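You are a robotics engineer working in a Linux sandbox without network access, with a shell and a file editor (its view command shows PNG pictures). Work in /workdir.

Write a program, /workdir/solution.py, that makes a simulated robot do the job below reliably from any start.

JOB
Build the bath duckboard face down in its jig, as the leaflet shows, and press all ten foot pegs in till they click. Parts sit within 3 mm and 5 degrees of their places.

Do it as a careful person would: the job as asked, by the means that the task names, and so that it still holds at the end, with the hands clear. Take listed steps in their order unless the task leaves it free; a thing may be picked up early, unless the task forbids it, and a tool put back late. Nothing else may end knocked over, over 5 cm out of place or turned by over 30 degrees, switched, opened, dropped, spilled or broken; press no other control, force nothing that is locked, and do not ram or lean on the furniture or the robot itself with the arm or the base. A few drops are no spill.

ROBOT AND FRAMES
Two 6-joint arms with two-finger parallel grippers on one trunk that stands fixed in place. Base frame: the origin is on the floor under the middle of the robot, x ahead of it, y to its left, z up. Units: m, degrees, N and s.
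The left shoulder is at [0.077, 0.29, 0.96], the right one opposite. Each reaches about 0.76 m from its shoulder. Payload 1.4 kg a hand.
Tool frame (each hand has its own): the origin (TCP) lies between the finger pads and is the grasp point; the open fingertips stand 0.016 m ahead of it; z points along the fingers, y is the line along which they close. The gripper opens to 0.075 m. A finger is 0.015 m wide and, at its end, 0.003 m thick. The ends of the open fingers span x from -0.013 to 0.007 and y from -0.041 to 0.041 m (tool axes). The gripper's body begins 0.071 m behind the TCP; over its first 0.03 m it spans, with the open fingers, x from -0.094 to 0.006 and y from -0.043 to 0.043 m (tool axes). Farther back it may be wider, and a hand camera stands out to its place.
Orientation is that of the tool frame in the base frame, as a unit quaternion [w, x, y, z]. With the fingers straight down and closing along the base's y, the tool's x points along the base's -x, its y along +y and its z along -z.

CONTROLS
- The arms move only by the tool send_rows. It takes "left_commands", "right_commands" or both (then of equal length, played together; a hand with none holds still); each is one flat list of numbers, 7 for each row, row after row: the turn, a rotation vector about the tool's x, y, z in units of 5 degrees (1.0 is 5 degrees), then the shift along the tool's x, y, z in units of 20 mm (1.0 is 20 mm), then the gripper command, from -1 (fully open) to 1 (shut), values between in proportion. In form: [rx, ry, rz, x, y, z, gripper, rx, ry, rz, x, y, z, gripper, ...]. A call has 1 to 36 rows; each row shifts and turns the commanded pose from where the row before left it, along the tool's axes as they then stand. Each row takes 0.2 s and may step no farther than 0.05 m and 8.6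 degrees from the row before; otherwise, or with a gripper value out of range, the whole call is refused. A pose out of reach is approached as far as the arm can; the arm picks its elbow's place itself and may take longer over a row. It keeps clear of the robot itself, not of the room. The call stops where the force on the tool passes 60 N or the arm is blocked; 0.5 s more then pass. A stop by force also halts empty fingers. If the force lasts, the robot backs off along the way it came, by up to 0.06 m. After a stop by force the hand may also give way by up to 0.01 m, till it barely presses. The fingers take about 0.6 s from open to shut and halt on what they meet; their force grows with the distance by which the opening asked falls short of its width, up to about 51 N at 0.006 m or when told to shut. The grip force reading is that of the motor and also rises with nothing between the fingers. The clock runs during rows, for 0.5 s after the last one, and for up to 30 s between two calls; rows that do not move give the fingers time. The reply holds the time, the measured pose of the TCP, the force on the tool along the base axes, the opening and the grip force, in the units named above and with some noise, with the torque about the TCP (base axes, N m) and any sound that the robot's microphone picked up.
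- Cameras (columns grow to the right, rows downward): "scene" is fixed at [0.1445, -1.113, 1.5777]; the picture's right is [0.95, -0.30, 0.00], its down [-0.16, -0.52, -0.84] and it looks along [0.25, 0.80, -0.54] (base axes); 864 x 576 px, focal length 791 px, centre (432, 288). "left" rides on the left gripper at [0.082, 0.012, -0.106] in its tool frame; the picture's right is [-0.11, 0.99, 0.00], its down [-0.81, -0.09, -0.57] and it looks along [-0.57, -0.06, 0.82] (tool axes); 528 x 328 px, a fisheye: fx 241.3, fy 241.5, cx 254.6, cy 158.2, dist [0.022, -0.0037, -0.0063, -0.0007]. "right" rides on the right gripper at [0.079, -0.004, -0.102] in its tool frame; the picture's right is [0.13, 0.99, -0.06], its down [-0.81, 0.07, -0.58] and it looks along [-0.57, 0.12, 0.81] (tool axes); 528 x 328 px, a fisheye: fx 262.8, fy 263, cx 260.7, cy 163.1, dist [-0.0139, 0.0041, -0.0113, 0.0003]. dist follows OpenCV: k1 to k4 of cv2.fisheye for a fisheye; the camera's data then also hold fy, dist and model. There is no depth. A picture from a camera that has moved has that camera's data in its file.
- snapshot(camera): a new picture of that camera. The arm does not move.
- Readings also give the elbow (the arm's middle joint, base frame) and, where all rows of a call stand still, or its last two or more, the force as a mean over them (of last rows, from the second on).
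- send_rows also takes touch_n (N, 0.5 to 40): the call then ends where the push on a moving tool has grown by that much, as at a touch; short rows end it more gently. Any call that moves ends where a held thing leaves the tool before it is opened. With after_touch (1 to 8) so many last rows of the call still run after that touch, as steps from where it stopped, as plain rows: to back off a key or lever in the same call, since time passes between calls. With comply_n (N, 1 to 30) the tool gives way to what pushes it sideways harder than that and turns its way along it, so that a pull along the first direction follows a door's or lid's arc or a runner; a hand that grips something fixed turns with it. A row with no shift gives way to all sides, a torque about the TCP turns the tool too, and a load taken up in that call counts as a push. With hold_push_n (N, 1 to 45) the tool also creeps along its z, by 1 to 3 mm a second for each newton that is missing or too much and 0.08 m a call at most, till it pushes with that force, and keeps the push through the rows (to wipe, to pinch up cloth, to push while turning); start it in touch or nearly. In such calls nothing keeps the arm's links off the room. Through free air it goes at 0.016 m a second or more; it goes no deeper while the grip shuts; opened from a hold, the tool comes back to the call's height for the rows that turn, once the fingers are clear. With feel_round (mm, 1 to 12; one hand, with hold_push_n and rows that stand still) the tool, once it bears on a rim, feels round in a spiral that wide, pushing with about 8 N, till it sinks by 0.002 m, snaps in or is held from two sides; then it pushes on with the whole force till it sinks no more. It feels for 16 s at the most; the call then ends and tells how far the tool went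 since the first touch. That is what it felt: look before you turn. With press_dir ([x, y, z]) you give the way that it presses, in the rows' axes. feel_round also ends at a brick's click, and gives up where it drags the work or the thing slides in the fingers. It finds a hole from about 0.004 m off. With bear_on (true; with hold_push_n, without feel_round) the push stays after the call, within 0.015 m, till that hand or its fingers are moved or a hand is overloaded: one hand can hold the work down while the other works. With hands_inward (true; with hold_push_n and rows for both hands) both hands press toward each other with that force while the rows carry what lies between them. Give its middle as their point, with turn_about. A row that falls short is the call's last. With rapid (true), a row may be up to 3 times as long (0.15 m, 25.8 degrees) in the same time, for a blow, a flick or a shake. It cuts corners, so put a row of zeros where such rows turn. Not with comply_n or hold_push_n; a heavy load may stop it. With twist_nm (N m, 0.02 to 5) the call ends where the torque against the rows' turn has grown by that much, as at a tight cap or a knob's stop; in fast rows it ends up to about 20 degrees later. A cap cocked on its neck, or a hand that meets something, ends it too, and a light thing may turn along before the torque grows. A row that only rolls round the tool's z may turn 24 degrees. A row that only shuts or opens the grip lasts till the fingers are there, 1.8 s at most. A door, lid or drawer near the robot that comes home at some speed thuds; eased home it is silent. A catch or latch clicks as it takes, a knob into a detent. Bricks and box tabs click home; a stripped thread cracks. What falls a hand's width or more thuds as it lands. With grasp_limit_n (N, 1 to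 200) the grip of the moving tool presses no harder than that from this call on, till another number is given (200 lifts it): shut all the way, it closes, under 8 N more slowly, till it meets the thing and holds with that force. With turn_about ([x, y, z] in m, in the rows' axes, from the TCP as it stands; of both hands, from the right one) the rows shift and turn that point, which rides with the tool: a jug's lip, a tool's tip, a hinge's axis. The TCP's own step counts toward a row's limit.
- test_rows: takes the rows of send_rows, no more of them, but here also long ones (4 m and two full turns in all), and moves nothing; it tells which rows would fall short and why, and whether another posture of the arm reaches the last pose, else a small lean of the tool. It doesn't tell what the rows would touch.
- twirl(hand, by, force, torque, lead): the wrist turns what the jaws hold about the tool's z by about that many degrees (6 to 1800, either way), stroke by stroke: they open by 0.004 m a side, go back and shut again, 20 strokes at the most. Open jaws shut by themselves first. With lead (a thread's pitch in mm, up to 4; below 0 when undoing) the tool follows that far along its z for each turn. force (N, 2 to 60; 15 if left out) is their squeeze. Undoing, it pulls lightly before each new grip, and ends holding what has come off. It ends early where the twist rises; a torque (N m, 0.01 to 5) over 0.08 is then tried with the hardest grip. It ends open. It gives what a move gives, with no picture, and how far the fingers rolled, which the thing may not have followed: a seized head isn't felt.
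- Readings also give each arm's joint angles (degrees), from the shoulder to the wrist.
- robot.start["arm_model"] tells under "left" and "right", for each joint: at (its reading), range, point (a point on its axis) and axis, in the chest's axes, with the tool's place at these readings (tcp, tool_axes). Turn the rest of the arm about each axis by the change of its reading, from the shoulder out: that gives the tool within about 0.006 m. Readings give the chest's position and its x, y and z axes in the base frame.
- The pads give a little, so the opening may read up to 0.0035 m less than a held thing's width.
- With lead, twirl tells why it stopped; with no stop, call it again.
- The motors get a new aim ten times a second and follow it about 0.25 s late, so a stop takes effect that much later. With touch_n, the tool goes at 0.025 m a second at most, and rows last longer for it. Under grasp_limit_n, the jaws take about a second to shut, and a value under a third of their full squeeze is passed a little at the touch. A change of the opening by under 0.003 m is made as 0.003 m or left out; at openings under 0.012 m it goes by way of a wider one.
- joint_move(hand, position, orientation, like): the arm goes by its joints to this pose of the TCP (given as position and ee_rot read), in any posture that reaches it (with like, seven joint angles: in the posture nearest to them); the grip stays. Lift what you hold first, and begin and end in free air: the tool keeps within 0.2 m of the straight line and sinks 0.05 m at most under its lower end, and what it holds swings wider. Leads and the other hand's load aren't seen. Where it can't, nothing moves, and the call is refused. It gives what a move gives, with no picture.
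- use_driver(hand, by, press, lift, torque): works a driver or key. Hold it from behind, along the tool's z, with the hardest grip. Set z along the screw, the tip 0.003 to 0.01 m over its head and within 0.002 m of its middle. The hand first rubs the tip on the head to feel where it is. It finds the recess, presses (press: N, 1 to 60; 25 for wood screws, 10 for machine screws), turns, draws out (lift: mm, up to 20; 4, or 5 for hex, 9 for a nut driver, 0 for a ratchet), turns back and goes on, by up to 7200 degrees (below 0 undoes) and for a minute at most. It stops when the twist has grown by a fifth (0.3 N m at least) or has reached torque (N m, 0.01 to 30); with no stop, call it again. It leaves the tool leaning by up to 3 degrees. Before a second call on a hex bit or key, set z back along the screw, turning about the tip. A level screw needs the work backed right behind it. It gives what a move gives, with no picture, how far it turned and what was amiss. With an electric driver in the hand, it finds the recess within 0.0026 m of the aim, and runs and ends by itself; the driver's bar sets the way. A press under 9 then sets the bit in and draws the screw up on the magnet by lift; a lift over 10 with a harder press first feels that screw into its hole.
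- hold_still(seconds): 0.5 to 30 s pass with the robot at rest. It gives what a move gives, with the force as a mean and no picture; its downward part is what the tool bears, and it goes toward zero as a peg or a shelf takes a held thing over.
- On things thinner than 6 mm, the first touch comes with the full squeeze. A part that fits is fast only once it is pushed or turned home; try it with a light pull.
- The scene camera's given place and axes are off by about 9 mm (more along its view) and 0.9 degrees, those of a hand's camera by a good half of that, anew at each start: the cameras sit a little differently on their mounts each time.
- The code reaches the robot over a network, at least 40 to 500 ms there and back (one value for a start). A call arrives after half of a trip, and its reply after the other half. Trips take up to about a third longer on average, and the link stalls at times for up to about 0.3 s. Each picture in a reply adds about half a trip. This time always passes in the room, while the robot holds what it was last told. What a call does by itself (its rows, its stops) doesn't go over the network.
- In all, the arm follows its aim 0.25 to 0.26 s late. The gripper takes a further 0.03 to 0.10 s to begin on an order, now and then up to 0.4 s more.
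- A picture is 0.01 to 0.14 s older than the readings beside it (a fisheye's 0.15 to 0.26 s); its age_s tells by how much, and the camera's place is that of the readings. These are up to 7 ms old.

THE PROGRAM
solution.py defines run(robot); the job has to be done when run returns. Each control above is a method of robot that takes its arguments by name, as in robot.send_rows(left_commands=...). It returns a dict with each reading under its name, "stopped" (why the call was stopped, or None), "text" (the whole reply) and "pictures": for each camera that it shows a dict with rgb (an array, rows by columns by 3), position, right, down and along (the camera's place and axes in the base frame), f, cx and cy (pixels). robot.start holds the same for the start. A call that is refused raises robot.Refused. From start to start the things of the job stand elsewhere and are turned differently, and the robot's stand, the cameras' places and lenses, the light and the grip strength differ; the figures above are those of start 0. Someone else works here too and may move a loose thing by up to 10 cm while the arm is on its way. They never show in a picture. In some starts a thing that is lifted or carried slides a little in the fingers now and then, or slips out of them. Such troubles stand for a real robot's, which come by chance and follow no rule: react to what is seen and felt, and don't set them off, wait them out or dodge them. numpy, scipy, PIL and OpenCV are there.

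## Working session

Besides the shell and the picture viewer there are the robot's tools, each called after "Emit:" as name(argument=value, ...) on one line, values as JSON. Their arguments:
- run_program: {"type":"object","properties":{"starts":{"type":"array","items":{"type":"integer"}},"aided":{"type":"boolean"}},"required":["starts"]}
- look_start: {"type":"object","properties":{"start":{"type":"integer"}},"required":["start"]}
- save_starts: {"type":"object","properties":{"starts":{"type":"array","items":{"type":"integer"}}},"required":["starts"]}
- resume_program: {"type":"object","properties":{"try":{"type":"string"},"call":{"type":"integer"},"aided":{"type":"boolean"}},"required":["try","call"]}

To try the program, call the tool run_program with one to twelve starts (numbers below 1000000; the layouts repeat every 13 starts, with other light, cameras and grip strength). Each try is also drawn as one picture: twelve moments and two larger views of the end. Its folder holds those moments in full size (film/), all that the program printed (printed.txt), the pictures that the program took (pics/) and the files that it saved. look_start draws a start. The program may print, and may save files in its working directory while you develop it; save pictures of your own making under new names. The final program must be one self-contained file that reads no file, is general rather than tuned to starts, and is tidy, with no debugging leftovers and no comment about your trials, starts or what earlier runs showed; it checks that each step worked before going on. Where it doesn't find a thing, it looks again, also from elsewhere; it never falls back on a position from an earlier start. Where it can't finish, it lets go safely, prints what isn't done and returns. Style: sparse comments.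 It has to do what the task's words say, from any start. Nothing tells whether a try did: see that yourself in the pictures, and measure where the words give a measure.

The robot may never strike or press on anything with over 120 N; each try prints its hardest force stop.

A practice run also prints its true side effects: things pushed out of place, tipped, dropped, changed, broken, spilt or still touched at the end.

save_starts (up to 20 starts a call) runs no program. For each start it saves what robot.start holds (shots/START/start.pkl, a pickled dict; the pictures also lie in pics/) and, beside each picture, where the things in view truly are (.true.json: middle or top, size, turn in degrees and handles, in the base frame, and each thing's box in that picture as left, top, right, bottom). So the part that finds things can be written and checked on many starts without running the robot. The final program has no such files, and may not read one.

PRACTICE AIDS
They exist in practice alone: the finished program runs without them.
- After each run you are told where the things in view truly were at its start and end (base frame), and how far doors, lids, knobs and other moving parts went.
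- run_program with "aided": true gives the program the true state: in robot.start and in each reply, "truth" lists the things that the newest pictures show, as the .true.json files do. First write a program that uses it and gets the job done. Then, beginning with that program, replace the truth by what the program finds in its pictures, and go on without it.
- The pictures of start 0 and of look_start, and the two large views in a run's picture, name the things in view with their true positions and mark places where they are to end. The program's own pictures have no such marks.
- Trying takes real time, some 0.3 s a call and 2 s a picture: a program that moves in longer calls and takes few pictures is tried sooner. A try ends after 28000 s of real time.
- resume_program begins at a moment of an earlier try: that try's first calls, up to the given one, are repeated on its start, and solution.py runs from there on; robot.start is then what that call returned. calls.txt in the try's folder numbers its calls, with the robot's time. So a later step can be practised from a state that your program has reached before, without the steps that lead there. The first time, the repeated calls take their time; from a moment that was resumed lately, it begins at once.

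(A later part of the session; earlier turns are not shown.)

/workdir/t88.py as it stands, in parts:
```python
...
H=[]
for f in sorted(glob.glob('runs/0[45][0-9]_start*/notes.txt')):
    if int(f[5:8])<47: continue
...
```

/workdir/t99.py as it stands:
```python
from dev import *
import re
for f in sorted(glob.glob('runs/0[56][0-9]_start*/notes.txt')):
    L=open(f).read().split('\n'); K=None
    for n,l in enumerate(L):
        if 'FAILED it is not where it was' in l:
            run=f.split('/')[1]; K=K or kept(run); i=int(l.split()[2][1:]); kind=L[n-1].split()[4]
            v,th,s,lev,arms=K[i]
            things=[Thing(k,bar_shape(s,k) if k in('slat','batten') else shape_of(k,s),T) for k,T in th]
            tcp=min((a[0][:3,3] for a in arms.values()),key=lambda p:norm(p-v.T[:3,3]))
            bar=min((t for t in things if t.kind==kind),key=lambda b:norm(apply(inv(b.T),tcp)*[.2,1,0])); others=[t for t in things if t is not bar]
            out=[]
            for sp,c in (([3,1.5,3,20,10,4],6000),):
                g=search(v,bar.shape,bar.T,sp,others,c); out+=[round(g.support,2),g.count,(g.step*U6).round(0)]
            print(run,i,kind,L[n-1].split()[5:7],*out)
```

```bash
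cd /workdir && sed -i 's/(\[3,1.5,3,20,10,4\],6000)/([3,1.5,3,20,6,4],6000)/' t99.py && python t99.py; sed -e "s/runs\/0\[45\]\[0-9\]/runs\/0[456][0-9]/" t88.py | sed -n '1,/pickle.dump/p' > t100.py; cat >> t100.py <<'E'
for h in H:
    T=h['tries']
    for k,t in enumerate(T):
        if t['deeper'] and -7.5<t['deeper'][2]<-3.8:
            rest=[u['landed'][2] for u in T[:k]]
            print(h['run'],h['c'],round(h['tilt']),k,len(T),'landed',t['landed'],'deeper',t['deeper'],'earlier max',max(rest,default=None),'final',T[-1]['landed'],T[-1]['deeper'] and T[-1]['deeper'][2],h['click'])
E
python t100.py | cut -c1-190
```

```text
051_start168 33 slat ['0.67', '37'] 0.96 80 [  1.  -0.   0. -60.  -5.  -0.]
051_start173 50 batten ['0.23', '17'] 0.12 12 [ 0. -1. -1. 35. 10.  7.]
053_start177 24 slat ['0.18', '12'] 0.16 11 [ 0. -0.  1. -2. 16.  1.]
055_start187 36 slat ['0.32', '24'] 0.49 33 [ -0.  -0.  -0. -32. -15.   2.]
059_start209 80 batten ['0.31', '28'] 0.26 24 [ 0. -1.  8. -7.  4. -1.]
062_start212 29 slat ['0.28', '18'] 0.25 17 [ 0.  0. -1.  1. 10.  0.]
062_start215 39 slat ['0.64', '32'] 0.26 20 [-0. -0. -0.  5. -7.  2.]
062_start220 35 slat ['0.53', '42'] 1.0 53 [ -0.   1.  -2.  38. -16.   2.]
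062_start220 40 slat ['0.48', '36'] 1.0 51 [ -0.   0.  -2.  39. -12.   1.]
062_start220 52 slat ['0.59', '47'] 1.0 53 [  0.   1.  -2.  39. -16.   1.]
062_start220 63 slat ['0.53', '43'] 1.0 53 [ -0.   0.  -2.  40. -12.   0.]
047_start149 c252 31 0 1 landed [-0.35, -0.07, -6.3] deeper [-1.3, -0.23, -7.4] earlier max None final [-0.35, -0.07, -6.3] -7.4 True
047_start150 c702 33 0 3 landed [-0.82, -1.0, -3.9] deeper [-2.0, -0.5, -6.1] earlier max None final [-2.0, 0.15, -3.8] -12.5 True
047_start150 c702 33 1 3 landed [0.95, 0.71, -3.9] deeper [0.12, 0.27, -6.0] earlier max -3.9 final [-2.0, 0.15, -3.8] -12.5 True
047_start150 c745 22 0 2 landed [-1.6, -0.3, -3.2] deeper [-2.6, -0.43, -3.9] earlier max None final [0.5, 0.26, -8.5] -10.3 True
047_start151 c264 20 0 3 landed [-1.2, -0.3, -2.9] deeper [-2.4, -2.6, -3.9] earlier max None final [0.86, -0.89, -4.5] -10.2 True
047_start151 c264 20 1 3 landed [-0.23, 1.3, -3.0] deeper [-1.1, 0.78, -4.0] earlier max -2.9 final [0.86, -0.89, -4.5] -10.2 True
047_start151 c315 33 0 2 landed [-1.4, -1.1, -3.2] deeper [-2.4, -0.74, -4.5] earlier max None final [1.1, 0.43, -5.1] -10.8 True
047_start151 c391 36 0 4 landed [-0.87, -0.63, -3.0] deeper [-2.1, 0.41, -5.0] earlier max None final [2.5, -0.01, -3.1] -11.2 True
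047_start151 c391 36 1 4 landed [1.1, 0.64, -3.1] deeper [-0.28, 1.8, -5.1] earlier max -3.0 final [2.5, -0.01, -3.1] -11.2 True
047_start151 c391 36 2 4 landed [-2.5, -0.06, -3.4] deeper [-3.6, -0.11, -5.1] earlier max -3.0 final [2.5, -0.01, -3.1] -11.2 True
047_start151 c425 -1 3 14 landed [-4.2, 1.2, -4.6] deeper [-5.6, -1.5, -6.6] earlier max -0.02 final [2.2, 4.1, -0.32] None False
047_start151 c425 -1 4 14 landed [-0.6, 1.5, -3.1] deeper [-1.0, -2.6, -6.1] earlier max -0.02 final [2.2, 4.1, -0.32] None False
047_start151 c425 -1 5 14 landed [-1.9, -0.95, -1.6] deeper [-3.8, -3.3, -6.5] earlier max -0.02 final [2.2, 4.1, -0.32] None False
047_start151 c425 -1 6 14 landed [7.5, 1.3, -1.6] deeper [6.1, -1.7, -5.5] earlier max -0.02 final [2.2, 4.1, -0.32] None False
047_start151 c425 -1 8 14 landed [-5.5, -0.86, -3.9] deeper [-6.3, -3.4, -6.9] earlier max -0.02 final [2.2, 4.1, -0.32] None False
047_start151 c425 -1 9 14 landed [4.4, 0.34, -2.8] deeper [3.5, -0.48, -5.7] earlier max -0.02 final [2.2, 4.1, -0.32] None False
047_start151 c425 -1 11 14 landed [-4.4, 0.18, -2.5] deeper [-6.1, -3.6, -6.6] earlier max -0.02 final [2.2, 4.1, -0.32] None False
047_start151 c425 -1 12 14 landed [0.89, -3.1, -1.5] deeper [0.47, -7.0, -5.9] earlier max -0.02 final [2.2, 4.1, -0.32] None False
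047_start151 c667 56 0 1 landed [-1.8, -0.37, -2.6] deeper [-6.1, -1.1, -7.4] earlier max None final [-1.8, -0.37, -2.6] -7.4 False
048_start150 c0 41 0 10 landed [1.6, -0.06, -3.7] deeper [0.25, -0.28, -5.7] earlier max None final [-2.6, -2.0, -5.1] -11.8 True
048_start150 c0 41 1 10 landed [-3.0, -0.14, -3.6] deeper [-3.5, -1.5, -5.3] earlier max -3.7 final [-2.6, -2.0, -5.1] -11.8 True
048_start150 c0 41 2 10 landed [-0.97, -0.9, -3.9] deeper [-2.4, -2.2, -5.9] earlier max -3.6 final [-2.6, -2.0, -5.1] -11.8 True
048_start150 c0 41 3 10 landed [4.3, 0.18, -3.3] deeper [3.1, -2.0, -5.8] earlier max -3.6 final [-2.6, -2.0, -5.1] -11.8 True
048_start150 c0 41 4 10 landed [-1.4, 1.7, -3.4] deeper [-2.9, 1.9, -5.6] earlier max -3.3 final [-2.6, -2.0, -5.1] -11.8 True
048_start150 c0 41 5 10 landed [2.2, 0.95, -3.3] deeper [0.91, 0.53, -5.6] earlier max -3.3 final [-2.6, -2.0, -5.1] -11.8 True
048_start150 c0 41 6 10 landed [2.2, -0.9, -3.4] deeper [0.85, -0.25, -5.7] earlier max -3.3 final [-2.6, -2.0, -5.1] -11.8 True
048_start150 c0 41 7 10 landed [-4.0, 0.38, -3.6] deeper [-5.3, -0.08, -5.5] earlier max -3.3 final [-2.6, -2.0, -5.1] -11.8 True
048_start150 c0 41 8 10 landed [-0.92, 0.01, -3.1] deeper [-2.4, -0.08, -5.7] earlier max -3.3 final [-2.6, -2.0, -5.1] -11.8 True
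049_start153 c216 32 0 2 landed [0.56, 0.53, -2.6] deeper [-0.84, 0.5, -4.0] earlier max None final [-1.8, -1.8, -2.6] -12.0 True
049_start156 c257 22 4 8 landed [-4.4, 0.65, -3.2] deeper [-5.3, 0.23, -4.2] earlier max -2.6 final [1.5, 0.68, -7.4] -11.1 True
049_start156 c257 22 5 8 landed [-4.0, 0.57, -3.0] deeper [-4.9, -0.04, -3.9] earlier max -2.6 final [1.5, 0.68, -7.4] -11.1 True
049_start157 c245 18 3 4 landed [-2.9, -0.16, -5.4] deeper [-4.0, -0.05, -7.1] earlier max 0.23 final [-2.9, -0.16, -5.4] -7.1 True
049_start157 c389 57 0 2 landed [-0.11, -0.22, -2.0] deeper [-0.84, -0.11, -4.0] earlier max None final [-0.3, 0.31, -7.0] -10.5 True
049_start163 c186 43 0 1 landed [1.5, 0.07, -4.5] deeper [-0.25, -0.72, -7.2] earlier max None final [1.5, 0.07, -4.5] -7.2 False
049_start163 c218 41 0 2 landed [1.3, 0.82, -3.7] deeper [0.47, 0.3, -5.9] earlier max None final [-1.7, -0.84, -5.1] -15.7 True
049_start163 c257 21 0 2 landed [0.52, 0.15, -3.9] deeper [-0.22, 0.44, -4.7] earlier max None final [-2.5, 0.18, -5.6] -11.4 True
050_start158 c322 20 1 3 landed [0.96, -1.3, -2.8] deeper [-0.02, -0.99, -4.1] earlier max -2.7 final [1.1, 1.1, -4.7] -11.1 True
050_start158 c370 20 0 2 landed [-1.6, 0.63, -2.8] deeper [-2.5, 0.0, -3.9] earlier max None final [0.13, -0.49, -4.2] -10.3 True
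050_start162 c260 33 0 2 landed [-1.2, -0.22, -2.7] deeper [-1.9, -2.1, -3.9] earlier max None final [1.2, -0.96, -4.5] -10.3 True
050_start163 c191 36 1 10 landed [-1.8, -0.4, -2.5] deeper [-3.2, -1.4, -4.4] earlier max -1.4 final [-0.43, -0.89, -2.2] -12.6 True
050_start163 c191 36 2 10 landed [0.9, 1.2, -3.2] deeper [-1.3, 0.34, -5.1] earlier max -1.4 final [-0.43, -0.89, -2.2] -12.6 True
050_start163 c191 36 3 10 landed [4.5, -0.86, -2.9] deeper [3.5, -1.5, -4.7] earlier max -1.4 final [-0.43, -0.89, -2.2] -12.6 True
050_start163 c191 36 4 10 landed [-2.9, 1.5, -3.2] deeper [-4.1, -0.07, -4.9] earlier max -1.4 final [-0.43, -0.89, -2.2] -12.6 True
050_start163 c191 36 5 10 landed [0.82, -2.4, -3.0] deeper [-0.97, -3.2, -5.4] earlier max -1.4 final [-0.43, -0.89, -2.2] -12.6 True
050_start163 c191 36 6 10 landed [-3.0, 0.19, -4.6] deeper [-3.8, -1.2, -6.9] earlier max -1.4 final [-0.43, -0.89, -2.2] -12.6 True
050_start163 c191 36 7 10 landed [4.1, -0.36, -2.7] deeper [3.4, -1.4, -5.5] earlier max -1.4 final [-0.43, -0.89, -2.2] -12.6 True
050_start163 c191 36 8 10 landed [4.1, 1.6, -2.2] deeper [2.4, 0.2, -4.3] earlier max -1.4 final [-0.43, -0.89, -2.2] -12.6 True
050_start163 c280 -41 13 18 landed [-3.4, -3.1, -3.2] deeper [-3.9, -3.3, -3.9] earlier max -0.07 final [2.9, -2.4, -3.0] -4.0 False
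050_start163 c280 -41 14 18 landed [-1.4, 1.4, -3.0] deeper [-2.2, 1.8, -3.9] earlier max -0.07 final [2.9, -2.4, -3.0] -4.0 False
050_start163 c280 -41 15 18 landed [4.0, 1.1, -3.0] deeper [3.3, 1.5, -4.0] earlier max -0.07 final [2.9, -2.4, -3.0] -4.0 False
050_start163 c280 -41 16 18 landed [-2.4, -0.87, -3.1] deeper [-3.2, -0.52, -3.9] earlier max -0.07 final [2.9, -2.4, -3.0] -4.0 False
050_start163 c280 -41 17 18 landed [2.9, -2.4, -3.0] deeper [2.1, -3.3, -4.0] earlier max -0.07 final [2.9, -2.4, -3.0] -4.0 False
050_start164 c170 22 0 4 landed [-0.86, -0.93, -3.8] deeper [-1.9, -2.3, -4.6] earlier max None final [1.9, 0.34, -6.0] -10.4 True
050_start164 c170 22 1 4 landed [-0.89, 0.3, -3.7] deeper [-1.8, -0.81, -4.8] earlier max -3.8 final [1.9, 0.34, -6.0] -10.4 True
050_start164 c170 22 2 4 landed [0.4, 0.9, -3.9] deeper [-0.65, 0.6, -4.7] earlier max -3.7 final [1.9, 0.34, -6.0] -10.4 True
050_start164 c202 28 0 6 landed [-2.8, 0.56, -3.7] deeper [-4.4, 1.0, -5.9] earlier max None final [1.7, 1.2, -5.1] -11.2 True
050_start164 c202 28 1 6 landed [-0.67, -0.32, -4.3] deeper [-1.9, 0.1, -5.6] earlier max -3.7 final [1.7, 1.2, -5.1] -11.2 True
050_start164 c202 28 2 6 landed [1.5, -1.1, -4.0] deeper [0.28, -1.2, -5.6] earlier max -3.7 final [1.7, 1.2, -5.1] -11.2 True
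050_start164 c202 28 3 6 landed [-0.37, 0.21, -4.2] deeper [-2.0, 0.68, -5.8] earlier max -3.7 final [1.7, 1.2, -5.1] -11.2 True
050_start164 c202 28 4 6 landed [-0.4, 2.1, -3.9] deeper [-1.6, 2.5, -5.4] earlier max -3.7 final [1.7, 1.2, -5.1] -11.2 True
050_start164 c275 33 0 5 landed [-0.29, 0.31, -3.8] deeper [-1.7, 1.8, -5.3] earlier max None final [2.2, 0.9, -3.8] -10.9 True
050_start164 c275 33 1 5 landed [2.6, -0.74, -3.7] deeper [0.82, 1.0, -5.2] earlier max -3.8 final [2.2, 0.9, -3.8] -10.9 True
050_start164 c275 33 2 5 landed [-1.5, 0.82, -3.8] deeper [-3.7, 1.7, -5.6] earlier max -3.7 final [2.2, 0.9, -3.8] -10.9 True
050_start164 c275 33 3 5 landed [-1.4, 0.62, -3.6] deeper [-3.7, 2.5, -5.8] earlier max -3.7 final [2.2, 0.9, -3.8] -10.9 True
050_start164 c312 32 0 4 landed [-0.53, 0.28, -3.1] deeper [-1.8, -0.79, -4.6] earlier max None final [1.5, -0.83, -3.2] -10.1 True
050_start164 c312 32 1 4 landed [0.3, 0.32, -3.6] deeper [-0.89, -0.4, -4.5] earlier max -3.1 final [1.5, -0.83, -3.2] -10.1 True
050_start164 c312 32 2 4 landed [-0.25, 0.12, -3.4] deeper [-1.6, 0.63, -4.2] earlier max -3.1 final [1.5, -0.83, -3.2] -10.1 True
050_start165 c185 34 0 2 landed [-1.6, -0.09, -3.2] deeper [-3.0, 0.92, -4.4] earlier max None final [1.0, -0.02, -5.3] -11.4 True
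051_start171 c298 48 0 2 landed [0.69, -2.6, -1.7] deeper [-0.18, -5.3, -4.0] earlier max None final [-0.22, 0.14, -3.6] -12.3 True
051_start171 c468 49 0 2 landed [-0.92, -2.1, -2.0] deeper [-2.2, -3.3, -3.9] earlier max None final [-0.4, -0.76, -4.7] -9.6 True
051_start174 c256 28 4 5 landed [-2.2, 0.2, -6.0] deeper [-3.9, 0.63, -7.4] earlier max -1.7 final [-2.2, 0.2, -6.0] -7.4 False
053_start176 c194 35 0 3 landed [-0.75, 0.74, -3.3] deeper [-2.1, 0.54, -5.6] earlier max None final [0.44, -1.2, -5.7] -11.9 True
053_start176 c194 35 1 3 landed [1.4, -1.5, -3.5] deeper [0.39, -1.8, -5.6] earlier max -3.3 final [0.44, -1.2, -5.7] -11.9 True
053_start176 c326 49 0 4 landed [2.2, -2.9, -1.8] deeper [0.6, -4.9, -4.0] earlier max None final [-1.9, -0.07, -4.6] -10.3 True
053_start176 c326 49 1 4 landed [-0.3, 0.33, -2.1] deeper [-1.6, -0.46, -4.3] earlier max -1.8 final [-1.9, -0.07, -4.6] -10.3 True
053_start176 c326 49 2 4 landed [1.3, 1.2, -2.2] deeper [-0.15, -0.0, -4.6] earlier max -1.8 final [-1.9, -0.07, -4.6] -10.3 True
053_start177 c202 27 0 13 landed [-1.3, -0.24, -4.4] deeper [-2.5, -1.2, -6.0] earlier max None final [3.2, -0.16, -3.7] -12.0 True
053_start177 c202 27 1 13 landed [0.72, 1.7, -4.4] deeper [-1.1, 2.3, -5.7] earlier max -4.4 final [3.2, -0.16, -3.7] -12.0 True
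053_start177 c202 27 2 13 landed [1.2, 0.04, -5.0] deeper [0.11, -0.29, -6.0] earlier max -4.4 final [3.2, -0.16, -3.7] -12.0 True
053_start177 c202 27 3 13 landed [-1.5, -0.15, -4.9] deeper [-2.6, 0.6, -6.2] earlier max -4.4 final [3.2, -0.16, -3.7] -12.0 True
053_start177 c202 27 4 13 landed [0.59, -0.03, -5.3] deeper [-0.51, -0.12, -6.1] earlier max -4.4 final [3.2, -0.16, -3.7] -12.0 True
053_start177 c202 27 5 13 landed [3.2, -1.7, -4.6] deeper [1.3, -1.2, -6.0] earlier max -4.4 final [3.2, -0.16, -3.7] -12.0 True
053_start177 c202 27 6 13 landed [3.0, 2.6, -3.3] deeper [1.4, 4.0, -6.0] earlier max -4.4 final [3.2, -0.16, -3.7] -12.0 True
053_start177 c202 27 7 13 landed [-2.9, -0.59, -4.8] deeper [-4.6, 0.48, -6.6] earlier max -3.3 final [3.2, -0.16, -3.7] -12.0 True
053_start177 c202 27 8 13 landed [2.9, -0.54, -4.3] deeper [1.0, -0.96, -6.1] earlier max -3.3 final [3.2, -0.16, -3.7] -12.0 True
053_start177 c202 27 9 13 landed [-2.5, 3.0, -4.0] deeper [-4.4, 3.7, -6.2] earlier max -3.3 final [3.2, -0.16, -3.7] -12.0 True
053_start177 c202 27 10 13 landed [-1.0, 0.08, -4.2] deeper [-2.3, -0.43, -5.8] earlier max -3.3 final [3.2, -0.16, -3.7] -12.0 True
053_start177 c202 27 11 13 landed [0.89, -1.3, -4.6] deeper [-1.0, -0.88, -6.3] earlier max -3.3 final [3.2, -0.16, -3.7] -12.0 True
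053_start177 c290 33 0 4 landed [0.58, -0.3, -3.9] deeper [-0.85, 0.41, -5.4] earlier max None final [2.6, 1.9, -5.2] -12.8 True
053_start177 c290 33 1 4 landed [-4.3, 0.97, -4.2] deeper [-5.7, 1.9, -5.6] earlier max -3.9 final [2.6, 1.9, -5.2] -12.8 True
053_start177 c290 33 2 4 landed [-0.47, -1.0, -4.1] deeper [-1.7, -0.31, -5.7] earlier max -3.9 final [2.6, 1.9, -5.2] -12.8 True
053_start180 c216 21 0 1 landed [-0.9, 0.82, -2.7] deeper [-2.3, 0.63, -7.2] earlier max None final [-0.9, 0.82, -2.7] -7.2 True
054_start183 c417 54 0 2 landed [1.7, -0.55, -1.7] deeper [0.54, 1.4, -4.2] earlier max None final [-2.4, 1.0, -6.3] -10.0 True
054_start184 c317 56 2 5 landed [-0.14, -0.76, -1.7] deeper [-0.96, -1.9, -4.7] earlier max -1.3 final [-3.2, -1.4, -2.4] -10.5 True
054_start184 c317 56 3 5 landed [1.6, 0.5, -1.6] deeper [0.25, 2.5, -4.8] earlier max -1.3 final [-3.2, -1.4, -2.4] -10.5 True
054_start184 c462 -41 0 5 landed [1.2, 2.1, -3.1] deeper [0.03, 4.5, -5.6] earlier max None final [-0.9, 0.7, -3.1] -8.7 False
054_start184 c462 -41 1 5 landed [1.1, -0.82, -2.8] deeper [-0.29, -0.77, -5.5] earlier max -3.1 final [-0.9, 0.7, -3.1] -8.7 False
054_start184 c462 -41 2 5 landed [-0.62, -0.36, -3.0] deeper [-1.9, 0.51, -5.5] earlier max -2.8 final [-0.9, 0.7, -3.1] -8.7 False
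054_start184 c462 -41 3 5 landed [0.99, 1.6, -3.0] deeper [0.06, 3.1, -5.6] earlier max -2.8 final [-0.9, 0.7, -3.1] -8.7 False
054_start186 c345 49 1 3 landed [0.69, 0.83, -1.9] deeper [-0.87, 0.33, -4.2] earlier max -1.9 final [-0.25, -0.63, -7.2] -11.8 True
055_start189 c203 37 3 6 landed [2.7, 0.09, -1.8] deeper [1.4, 0.19, -4.0] earlier max -1.0 final [0.55, -1.0, -5.3] -11.7 True
055_start189 c203 37 4 6 landed [-2.0, 1.8, -2.6] deeper [-3.2, 1.9, -4.5] earlier max -1.0 final [0.55, -1.0, -5.3] -11.7 True
055_start190 c190 22 0 2 landed [-1.1, -0.72, -3.8] deeper [-1.9, -0.46, -4.4] earlier max None final [2.4, 0.19, -5.7] -10.3 True
055_start190 c215 28 0 5 landed [-3.3, 0.44, -4.6] deeper [-4.6, 2.4, -6.2] earlier max None final [2.2, 0.96, -5.2] -7.6 True
055_start190 c215 28 1 5 landed [1.1, 0.96, -4.5] deeper [-0.36, 2.3, -6.2] earlier max -4.6 final [2.2, 0.96, -5.2] -7.6 True
055_start190 c215 28 2 5 landed [-0.34, -0.1, -4.5] deeper [-1.8, 1.9, -6.4] earlier max -4.5 final [2.2, 0.96, -5.2] -7.6 True
055_start190 c215 28 3 5 landed [0.46, -1.0, -4.8] deeper [-0.63, -0.5, -6.3] earlier max -4.5 final [2.2, 0.96, -5.2] -7.6 True
055_start190 c255 28 0 2 landed [-2.2, 0.09, -2.8] deeper [-3.5, 1.0, -3.9] earlier max None final [1.3, 0.7, -6.1] -10.7 True
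055_start190 c279 32 0 6 landed [0.57, 0.11, -3.4] deeper [-0.39, -1.0, -5.5] earlier max None final [3.3, 0.26, -5.4] -11.1 True
055_start190 c279 32 1 6 landed [-2.2, -0.62, -3.8] deeper [-3.5, -1.3, -5.1] earlier max -3.4 final [3.3, 0.26, -5.4] -11.1 True
055_start190 c279 32 2 6 landed [1.4, 0.19, -4.3] deeper [0.02, 2.2, -6.0] earlier max -3.4 final [3.3, 0.26, -5.4] -11.1 True
055_start190 c279 32 3 6 landed [-0.58, 1.6, -4.6] deeper [-1.8, 2.2, -6.1] earlier max -3.4 final [3.3, 0.26, -5.4] -11.1 True
055_start190 c279 32 4 6 landed [-1.7, -1.6, -4.2] deeper [-2.8, -0.14, -5.8] earlier max -3.4 final [3.3, 0.26, -5.4] -11.1 True
055_start190 c488 57 0 2 landed [-2.3, -1.1, -1.6] deeper [-3.6, -0.51, -5.4] earlier max None final [-0.14, 0.16, -3.1] -10.5 True
055_start191 c193 33 0 3 landed [-0.25, -1.5, -3.2] deeper [-1.9, -2.8, -4.9] earlier max None final [1.1, 0.02, -5.9] -14.9 True
055_start191 c193 33 1 3 landed [-0.45, 0.71, -3.1] deeper [-2.0, 0.58, -4.7] earlier max -3.2 final [1.1, 0.02, -5.9] -14.9 True
055_start193 c497 64 0 6 landed [4.3, 0.61, -2.3] deeper [4.7, 0.24, -4.7] earlier max None final [-7.4, -1.3, -7.6] -9.1 False
055_start193 c497 64 1 6 landed [0.35, 0.19, -3.0] deeper [1.7, -0.84, -5.1] earlier max -2.3 final [-7.4, -1.3, -7.6] -9.1 False
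055_start193 c497 64 2 6 landed [0.64, 0.18, -3.0] deeper [1.3, 0.19, -5.0] earlier max -2.3 final [-7.4, -1.3, -7.6] -9.1 False
055_start193 c497 64 3 6 landed [3.0, -2.3, -3.2] deeper [2.6, -2.7, -5.1] earlier max -2.3 final [-7.4, -1.3, -7.6] -9.1 False
055_start193 c497 64 4 6 landed [0.33, -0.21, -3.2] deeper [0.21, -1.2, -5.3] earlier max -2.3 final [-7.4, -1.3, -7.6] -9.1 False
058_start201 c319 58 0 2 landed [1.4, 1.0, -1.6] deeper [-0.23, 3.1, -4.9] earlier max None final [-1.9, -0.49, -3.7] -10.2 True
058_start203 c201 27 0 2 landed [-0.91, 0.25, -3.2] deeper [-2.3, 1.4, -4.9] earlier max None final [0.9, 1.3, -5.5] -14.6 True
058_start203 c270 32 0 2 landed [-2.5, 0.71, -3.2] deeper [-3.4, 0.72, -4.5] earlier max None final [0.68, 0.2, -5.4] -10.6 True
059_start207 c317 32 0 2 landed [-0.04, 2.6, -2.5] deeper [-1.5, 3.6, -4.2] earlier max None final [-1.2, -0.64, -7.1] -10.3 True
059_start208 c275 29 0 4 landed [0.44, 0.49, -3.1] deeper [-0.72, 2.0, -4.3] earlier max None final [2.0, 0.42, -5.5] -17.7 True
059_start208 c275 29 1 4 landed [-2.2, 0.98, -3.0] deeper [-3.2, 1.0, -4.2] earlier max -3.1 final [2.0, 0.42, -5.5] -17.7 True
059_start208 c275 29 2 4 landed [0.24, -1.9, -2.8] deeper [-0.93, -2.1, -4.2] earlier max -3.0 final [2.0, 0.42, -5.5] -17.7 True
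059_start209 c315 17 0 3 landed [-1.0, -0.08, -4.8] deeper [-2.3, 1.3, -6.9] earlier max None final [-0.3, 0.28, -5.0] -8.0 True
059_start210 c319 19 0 4 landed [-1.2, -0.95, -3.4] deeper [-1.3, -0.89, -3.9] earlier max None final [0.85, 0.6, -7.1] -10.2 True
059_start210 c319 19 1 4 landed [0.78, 0.21, -3.3] deeper [0.24, -2.0, -4.3] earlier max -3.4 final [0.85, 0.6, -7.1] -10.2 True
059_start210 c319 19 2 4 landed [-1.8, 0.65, -3.0] deeper [-2.5, 0.22, -4.1] earlier max -3.3 final [0.85, 0.6, -7.1] -10.2 True
059_start210 c467 56 0 2 landed [1.7, 1.1, -2.3] deeper [0.62, 3.0, -4.8] earlier max None final [-0.5, -0.88, -7.8] -10.9 True
061_start130 c172 27 0 6 landed [-0.65, 0.1, -4.4] deeper [-1.6, 1.7, -5.5] earlier max None final [3.2, 0.47, -5.8] -13.5 True
061_start130 c172 27 1 6 landed [0.33, 0.9, -4.5] deeper [-0.92, 1.1, -5.7] earlier max -4.4 final [3.2, 0.47, -5.8] -13.5 True
061_start130 c172 27 2 6 landed [1.1, -0.56, -4.7] deeper [0.27, -0.4, -5.7] earlier max -4.4 final [3.2, 0.47, -5.8] -13.5 True
061_start130 c172 27 3 6 landed [-3.8, 0.01, -4.5] deeper [-4.6, 0.47, -5.7] earlier max -4.4 final [3.2, 0.47, -5.8] -13.5 True
061_start130 c172 27 4 6 landed [-0.98, 0.34, -4.3] deeper [-2.1, 0.41, -6.1] earlier max -4.4 final [3.2, 0.47, -5.8] -13.5 True
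061_start130 c248 27 0 11 landed [0.88, -0.13, -3.9] deeper [-0.2, -0.36, -4.6] earlier max None final [4.2, -0.6, -6.7] -11.6 True
061_start130 c248 27 1 11 landed [-2.1, 0.03, -4.1] deeper [-2.8, -0.61, -4.9] earlier max -3.9 final [4.2, -0.6, -6.7] -11.6 True
061_start130 c248 27 2 11 landed [1.6, 0.15, -3.7] deeper [0.64, -0.72, -4.8] earlier max -3.9 final [4.2, -0.6, -6.7] -11.6 True
061_start130 c248 27 3 11 landed [-0.2, -0.67, -4.0] deeper [-1.2, -1.3, -4.9] earlier max -3.7 final [4.2, -0.6, -6.7] -11.6 True
061_start130 c248 27 4 11 landed [-1.0, 0.59, -4.2] deeper [-2.1, -0.37, -4.9] earlier max -3.7 final [4.2, -0.6, -6.7] -11.6 True
061_start130 c248 27 5 11 landed [2.9, 0.13, -4.3] deeper [1.9, -0.51, -5.1] earlier max -3.7 final [4.2, -0.6, -6.7] -11.6 True
061_start130 c248 27 6 11 landed [-3.5, 0.98, -4.1] deeper [-4.6, -0.23, -5.1] earlier max -3.7 final [4.2, -0.6, -6.7] -11.6 True
061_start130 c248 27 7 11 landed [1.1, 0.62, -4.6] deeper [-0.31, 0.21, -5.3] earlier max -3.7 final [4.2, -0.6, -6.7] -11.6 True
061_start130 c248 27 8 11 landed [-3.3, -0.63, -4.2] deeper [-4.3, -1.8, -5.0] earlier max -3.7 final [4.2, -0.6, -6.7] -11.6 True
061_start130 c248 27 9 11 landed [2.2, -0.9, -4.4] deeper [1.1, -1.5, -5.4] earlier max -3.7 final [4.2, -0.6, -6.7] -11.6 True
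061_start130 c352 32 0 2 landed [-0.99, -0.34, -3.8] deeper [-2.5, 0.24, -5.6] earlier max None final [1.1, 0.49, -4.9] -11.9 True
061_start130 c374 32 0 9 landed [1.6, 0.14, -3.3] deeper [0.73, 0.02, -4.4] earlier max None final [3.9, 0.28, -3.6] -14.7 True
061_start130 c374 32 1 9 landed [-1.8, -1.2, -3.1] deeper [-3.0, -1.2, -4.3] earlier max -3.3 final [3.9, 0.28, -3.6] -14.7 True
061_start130 c374 32 2 9 landed [-1.3, 1.1, -3.1] deeper [-2.5, 0.89, -4.7] earlier max -3.1 final [3.9, 0.28, -3.6] -14.7 True
061_start130 c374 32 3 9 landed [0.47, -0.74, -3.1] deeper [-1.1, -1.1, -4.6] earlier max -3.1 final [3.9, 0.28, -3.6] -14.7 True
061_start130 c374 32 4 9 landed [-3.5, -0.26, -3.5] deeper [-4.7, -1.4, -4.4] earlier max -3.1 final [3.9, 0.28, -3.6] -14.7 True
061_start130 c374 32 5 9 landed [2.8, 0.27, -3.1] deeper [1.4, 0.55, -4.6] earlier max -3.1 final [3.9, 0.28, -3.6] -14.7 True
061_start130 c374 32 6 9 landed [-1.4, 0.78, -3.5] deeper [-2.4, -0.72, -4.6] earlier max -3.1 final [3.9, 0.28, -3.6] -14.7 True
061_start130 c374 32 7 9 landed [1.4, 0.22, -3.5] deeper [0.05, 0.4, -4.6] earlier max -3.1 final [3.9, 0.28, -3.6] -14.7 True
061_start260 c199 32 0 2 landed [-0.17, 0.75, -2.6] deeper [-1.3, 0.61, -3.9] earlier max None final [0.42, -0.32, -5.6] -10.1 True
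061_start390 c180 23 0 2 landed [-0.9, 0.69, -3.8] deeper [-1.8, 2.0, -4.7] earlier max None final [1.3, 0.24, -6.3] -13.4 True
061_start390 c201 23 0 2 landed [-2.7, 0.04, -3.4] deeper [-3.7, -0.13, -4.2] earlier max None final [0.44, -0.04, -6.7] -10.4 True
061_start390 c305 55 0 2 landed [1.5, 0.69, -2.1] deeper [0.14, 1.5, -5.2] earlier max None final [-1.8, 0.7, -3.9] -10.6 True
061_start520 c438 -24 0 18 landed [0.68, 1.8, -2.2] deeper [-0.43, 1.9, -4.6] earlier max None final [-6.6, -0.28, -7.1] -8.9 False
061_start520 c438 -24 1 18 landed [0.11, -0.36, -2.6] deeper [-1.2, 0.16, -4.7] earlier max -2.2 final [-6.6, -0.28, -7.1] -8.9 False
061_start520 c438 -24 2 18 landed [-0.57, -0.6, -2.6] deeper [-1.6, 0.07, -4.4] earlier max -2.2 final [-6.6, -0.28, -7.1] -8.9 False
061_start520 c438 -24 3 18 landed [1.2, 0.97, -2.8] deeper [0.02, 1.4, -4.8] earlier max -2.2 final [-6.6, -0.28, -7.1] -8.9 False
061_start520 c438 -24 4 18 landed [2.6, -0.48, -2.1] deeper [1.6, -0.49, -4.1] earlier max -2.2 final [-6.6, -0.28, -7.1] -8.9 False
061_start520 c438 -24 5 18 landed [-2.6, 1.1, -2.3] deeper [-4.0, 1.7, -4.3] earlier max -2.1 final [-6.6, -0.28, -7.1] -8.9 False
061_start520 c438 -24 6 18 landed [-0.74, -0.21, -2.5] deeper [-2.2, 0.76, -4.5] earlier max -2.1 final [-6.6, -0.28, -7.1] -8.9 False
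061_start520 c438 -24 7 18 landed [3.6, -0.36, -2.6] deeper [2.4, -0.94, -4.5] earlier max -2.1 final [-6.6, -0.28, -7.1] -8.9 False
061_start520 c438 -24 8 18 landed [-6.9, -0.28, -2.9] deeper [-8.1, 0.17, -5.0] earlier max -2.1 final [-6.6, -0.28, -7.1] -8.9 False
061_start520 c438 -24 9 18 landed [-1.5, -1.4, -2.2] deeper [-2.7, -0.77, -4.4] earlier max -2.1 final [-6.6, -0.28, -7.1] -8.9 False
061_start520 c438 -24 10 18 landed [1.2, -1.7, -2.3] deeper [0.22, -1.7, -4.5] earlier max -2.1 final [-6.6, -0.28, -7.1] -8.9 False
061_start520 c438 -24 11 18 landed [-4.1, -0.25, -2.8] deeper [-5.4, 0.44, -4.9] earlier max -2.1 final [-6.6, -0.28, -7.1] -8.9 False
061_start520 c438 -24 12 18 landed [3.5, 1.8, -1.9] deeper [2.3, 2.5, -4.0] earlier max -2.1 final [-6.6, -0.28, -7.1] -8.9 False
061_start520 c438 -24 13 18 landed [-0.23, 2.7, -1.8] deeper [-1.7, 3.4, -3.9] earlier max -1.9 final [-6.6, -0.28, -7.1] -8.9 False
061_start520 c438 -24 14 18 landed [0.72, -0.34, -1.8] deeper [-0.68, 0.62, -4.2] earlier max -1.8 final [-6.6, -0.28, -7.1] -8.9 False
061_start520 c438 -24 15 18 landed [4.4, -0.13, -2.1] deeper [3.5, -1.0, -4.0] earlier max -1.8 final [-6.6, -0.28, -7.1] -8.9 False
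061_start520 c438 -24 16 18 landed [-0.77, 1.6, -2.4] deeper [-2.0, 1.4, -4.4] earlier max -1.8 final [-6.6, -0.28, -7.1] -8.9 False
061_start780 c212 37 0 7 landed [2.4, -0.63, -2.7] deeper [1.5, -1.3, -4.9] earlier max None final [0.95, 0.62, -3.7] -14.1 True
061_start780 c212 37 1 7 landed [0.34, 0.97, -2.5] deeper [-1.6, 0.78, -5.2] earlier max -2.7 final [0.95, 0.62, -3.7] -14.1 True
061_start780 c212 37 2 7 landed [-2.1, -0.76, -3.2] deeper [-3.4, -1.5, -5.0] earlier max -2.5 final [0.95, 0.62, -3.7] -14.1 True
061_start780 c212 37 3 7 landed [3.1, -1.0, -3.4] deeper [1.5, -0.32, -5.4] earlier max -2.5 final [0.95, 0.62, -3.7] -14.1 True
061_start780 c212 37 4 7 landed [-1.4, 1.3, -2.1] deeper [-2.6, 0.42, -4.1] earlier max -2.5 final [0.95, 0.62, -3.7] -14.1 True
061_start780 c212 37 5 7 landed [0.2, 2.9, -2.5] deeper [-1.0, 0.3, -4.4] earlier max -2.1 final [0.95, 0.62, -3.7] -14.1 True
062_start215 c194 35 0 4 landed [0.39, 2.1, -2.7] deeper [-0.68, 3.3, -4.8] earlier max None final [-1.4, -1.4, -3.6] -11.9 True
062_start215 c194 35 1 4 landed [-0.05, -0.52, -3.3] deeper [-1.5, -1.2, -5.5] earlier max -2.7 final [-1.4, -1.4, -3.6] -11.9 True
062_start215 c194 35 2 4 landed [1.6, -1.0, -3.4] deeper [0.61, -2.1, -5.7] earlier max -2.7 final [-1.4, -1.4, -3.6] -11.9 True
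062_start216 c222 27 0 5 landed [0.46, 1.1, -4.1] deeper [-1.1, 1.3, -5.9] earlier max None final [3.5, 0.06, -5.9] -12.6 True
062_start216 c222 27 1 5 landed [0.88, 0.28, -4.2] deeper [-0.68, 1.1, -5.9] earlier max -4.1 final [3.5, 0.06, -5.9] -12.6 True
062_start216 c222 27 2 5 landed [2.2, -0.44, -4.7] deeper [0.8, 0.23, -6.0] earlier max -4.1 final [3.5, 0.06, -5.9] -12.6 True
062_start216 c222 27 3 5 landed [-0.86, 0.08, -4.4] deeper [-2.8, 0.97, -6.4] earlier max -4.1 final [3.5, 0.06, -5.9] -12.6 True
062_start216 c292 32 0 4 landed [0.72, -0.19, -4.2] deeper [-1.0, -0.24, -6.0] earlier max None final [3.4, 0.44, -5.2] -12.5 True
062_start216 c292 32 1 4 landed [2.0, 0.82, -4.4] deeper [-0.38, 0.84, -5.9] earlier max -4.2 final [3.4, 0.44, -5.2] -12.5 True
062_start216 c292 32 2 4 landed [-0.05, 0.19, -4.2] deeper [-1.6, 1.9, -6.2] earlier max -4.2 final [3.4, 0.44, -5.2] -12.5 True
062_start216 c342 48 0 4 landed [0.11, -0.95, -2.1] deeper [-1.4, -0.67, -5.1] earlier max None final [1.4, 0.39, -4.2] -13.2 True
062_start216 c342 48 1 4 landed [1.0, 0.33, -2.3] deeper [-0.78, 0.95, -5.2] earlier max -2.1 final [1.4, 0.39, -4.2] -13.2 True
062_start216 c342 48 2 4 landed [-0.77, 0.03, -2.4] deeper [-2.3, 1.9, -5.7] earlier max -2.1 final [1.4, 0.39, -4.2] -13.2 True
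062_start222 c225 -39 0 18 landed [-3.1, -0.08, -4.9] deeper [-3.9, 0.14, -6.7] earlier max None final [-5.7, -0.7, 0.1] None False
062_start222 c225 -39 3 18 landed [-1.7, 0.28, -4.5] deeper [-2.8, 0.76, -6.4] earlier max 0.6 final [-5.7, -0.7, 0.1] None False
062_start222 c225 -39 6 18 landed [-3.3, -0.93, -4.7] deeper [-3.8, 0.96, -6.5] earlier max 0.6 final [-5.7, -0.7, 0.1] None False
062_start222 c225 -39 8 18 landed [-2.5, 0.98, -4.8] deeper [-3.5, 1.2, -6.5] earlier max 0.6 final [-5.7, -0.7, 0.1] None False
062_start222 c225 -39 13 18 landed [-2.1, -1.6, -5.0] deeper [-3.2, -1.7, -6.7] earlier max 0.6 final [-5.7, -0.7, 0.1] None False
062_start223 c266 49 0 3 landed [2.4, -0.45, -2.2] deeper [1.2, -0.67, -4.7] earlier max None final [-0.37, -0.76, -4.6] -13.4 True
062_start223 c266 49 1 3 landed [-3.2, 1.3, -2.5] deeper [-4.3, 0.63, -4.8] earlier max -2.2 final [-0.37, -0.76, -4.6] -13.4 True
062_start223 c292 16 0 2 landed [-1.5, 1.4, -2.8] deeper [-2.4, 1.1, -4.0] earlier max None final [-0.28, 0.19, -8.6] -17.1 True
```

```bash
cd /workdir && wc -l src/*.py && grep -n "def approach" -A45 src/job.py
```

```text
   134 src/arm.py
   102 src/belief.py
    55 src/cam.py
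    70 src/debug.py
   296 src/find.py
    89 src/fit.py
   419 src/job.py
   133 src/kin.py
    23 src/main.py
    61 src/old_fit.py
    80 src/old_pegs.py
   388 src/old_top.py
   423 src/pegs.py
    90 src/plan.py
   160 src/shapes.py
   323 src/world.py
    12 src/x1.py
    38 src/x10.py
    12 src/x11.py
    31 src/x12.py
    29 src/x13.py
    32 src/x14.py
    46 src/x15.py
    20 src/x16.py
    81 src/x17.py
    81 src/x18.py
    47 src/x19.py
    31 src/x2.py
    19 src/x20.py
     7 src/x21.py
    11 src/x22.py
     7 src/x23.py
    13 src/x24.py
    18 src/x25.py
    18 src/x26.py
    44 src/x27.py
    15 src/x28.py
    15 src/x29.py
    21 src/x3.py
    21 src/x4.py
    18 src/x5.py
    16 src/x6.py
    21 src/x7.py
    49 src/x8.py
    15 src/x9.py
    47 src/x_probe.py
  3681 total
172:    def approach(self, arm, bar, grasp):
173-        """Stops above a bar and makes sure of its place, and of which face is up."""
174-        width = 2 * bar.shape.boxes[0, 4]
175-        arm.opening = max(np.arange(0.018, 0.005, -0.002) + width,
176-                          key=lambda opening: min(self.gap(bar.T @ grasp, opening, [bar], 0), (opening - width) / 2))
177-        self.travel(arm, shift(0.033 * UP) @ bar.T @ grasp)
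178-        least = 0.6 if self.snags_at(bar.T) > 1 else 0.76
179-        for _ in range(3):
180-            view = self.look(arm)
181-            if not (self.refit(view, bar, [3, 1.5, 2, 5, 5, 4], 0.8)
182-                    or self.refit(view, bar, [8, 3, 3, 8, 8, 6], least, 3000)):
183-                raise Failure("it is not where it was")
184-            if norm((bar.T @ grasp - arm.T)[:2, 3]) < 0.004 and norm(six(inv(arm.T) @ bar.T @ grasp)[:3]) < 3 * DEG:
185-                break
186-            arm.settle(shift(0.025 * UP) @ bar.T @ grasp)
187-        self.see_face(view, bar)
188-
189-    def see_face(self, view, bar):
190-        if bar.face != 1:
191-            bar.face = 2 * int(upside_down(view, bar.kind, bar.T, self.scale))
192-            bar.shape = bar_shape(self.scale, bar.kind, bar.face)
193-
194-    def take_bar(self, arm, bar, grasp):
195-        arm.glide(bar.T @ shift(0.016 * UP) @ grasp, bar.T @ grasp)
196-        note("at grasp", six(inv(bar.T @ grasp) @ arm.T) * U6, "open", arm.opening * 1000)
197-        arm.grip(0)
198-        note("closed", arm.width * 1000, 2000 * bar.shape.boxes[0, 4])
199-        if not -0.006 < arm.width - 2 * bar.shape.boxes[0, 4] < 0.003:
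200-            raise Failure("the fingers did not close on it")
201-        arm.held, arm.hold = bar, inv(arm.T) @ bar.T @ on_edge(bar, np.arctan(grasp[2, 1] / grasp[1, 1]))
202-
203-    def plan_handover(self, giver, taker, gripped):
204-        """Where one hand is to hold a bar out, and the other's grasp on it."""
205-        back, balls = shift(-0.06 * UP), hand_balls(0.05)
206-        along = gripped[0, 3] - np.copysign([0.09, 0.11], gripped[0, 3])
207-        grasps = bar_grasps(*choices([0, np.pi], np.arange(-15, 31, 15) * DEG, along))
208-        apart = np.array([(norm(apply(grasp, balls[:, :3])[:, None] - apply(gripped, balls[:, :3]), axis=2)
209-                           - balls[:, 3] - balls[:, 3:]).min() for grasp in grasps])
210-        k, yaw, roll, x, y = choices(np.flatnonzero(apart > 0.02), np.arange(0, 360, 15) * DEG,
211-                                     np.arange(-90, 91, 15) * DEG, [0.36, 0.42], [-0.08, 0, 0.08])
212-        shows = pose(about(2, yaw) @ about(0, roll), np.c_[x, y, 0 * x + self.level + 0.15])
213-        hands = [(arm, shows @ grasp @ step) for arm, grasp in ((giver, gripped), (taker, grasps[k]))
214-                 for step in (np.eye(4), back)]
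215-        costs = sum(strain(arm, poses, 0) + 0.15 * (arm.motors(poses)[:, 4:] ** 2).sum(1) for arm, poses in hands)
216-        costs += (4 * grasps[:, 2, 0] ** 2 + (grasps[:, 0, 3] / 0.07) ** 2 + crowding(apart, 0.07))[k]
217-        best, _ = cheapest(costs, lambda some: sum(crowding(self.gap(poses[some], OPEN) - 0.02, 0.02)
```

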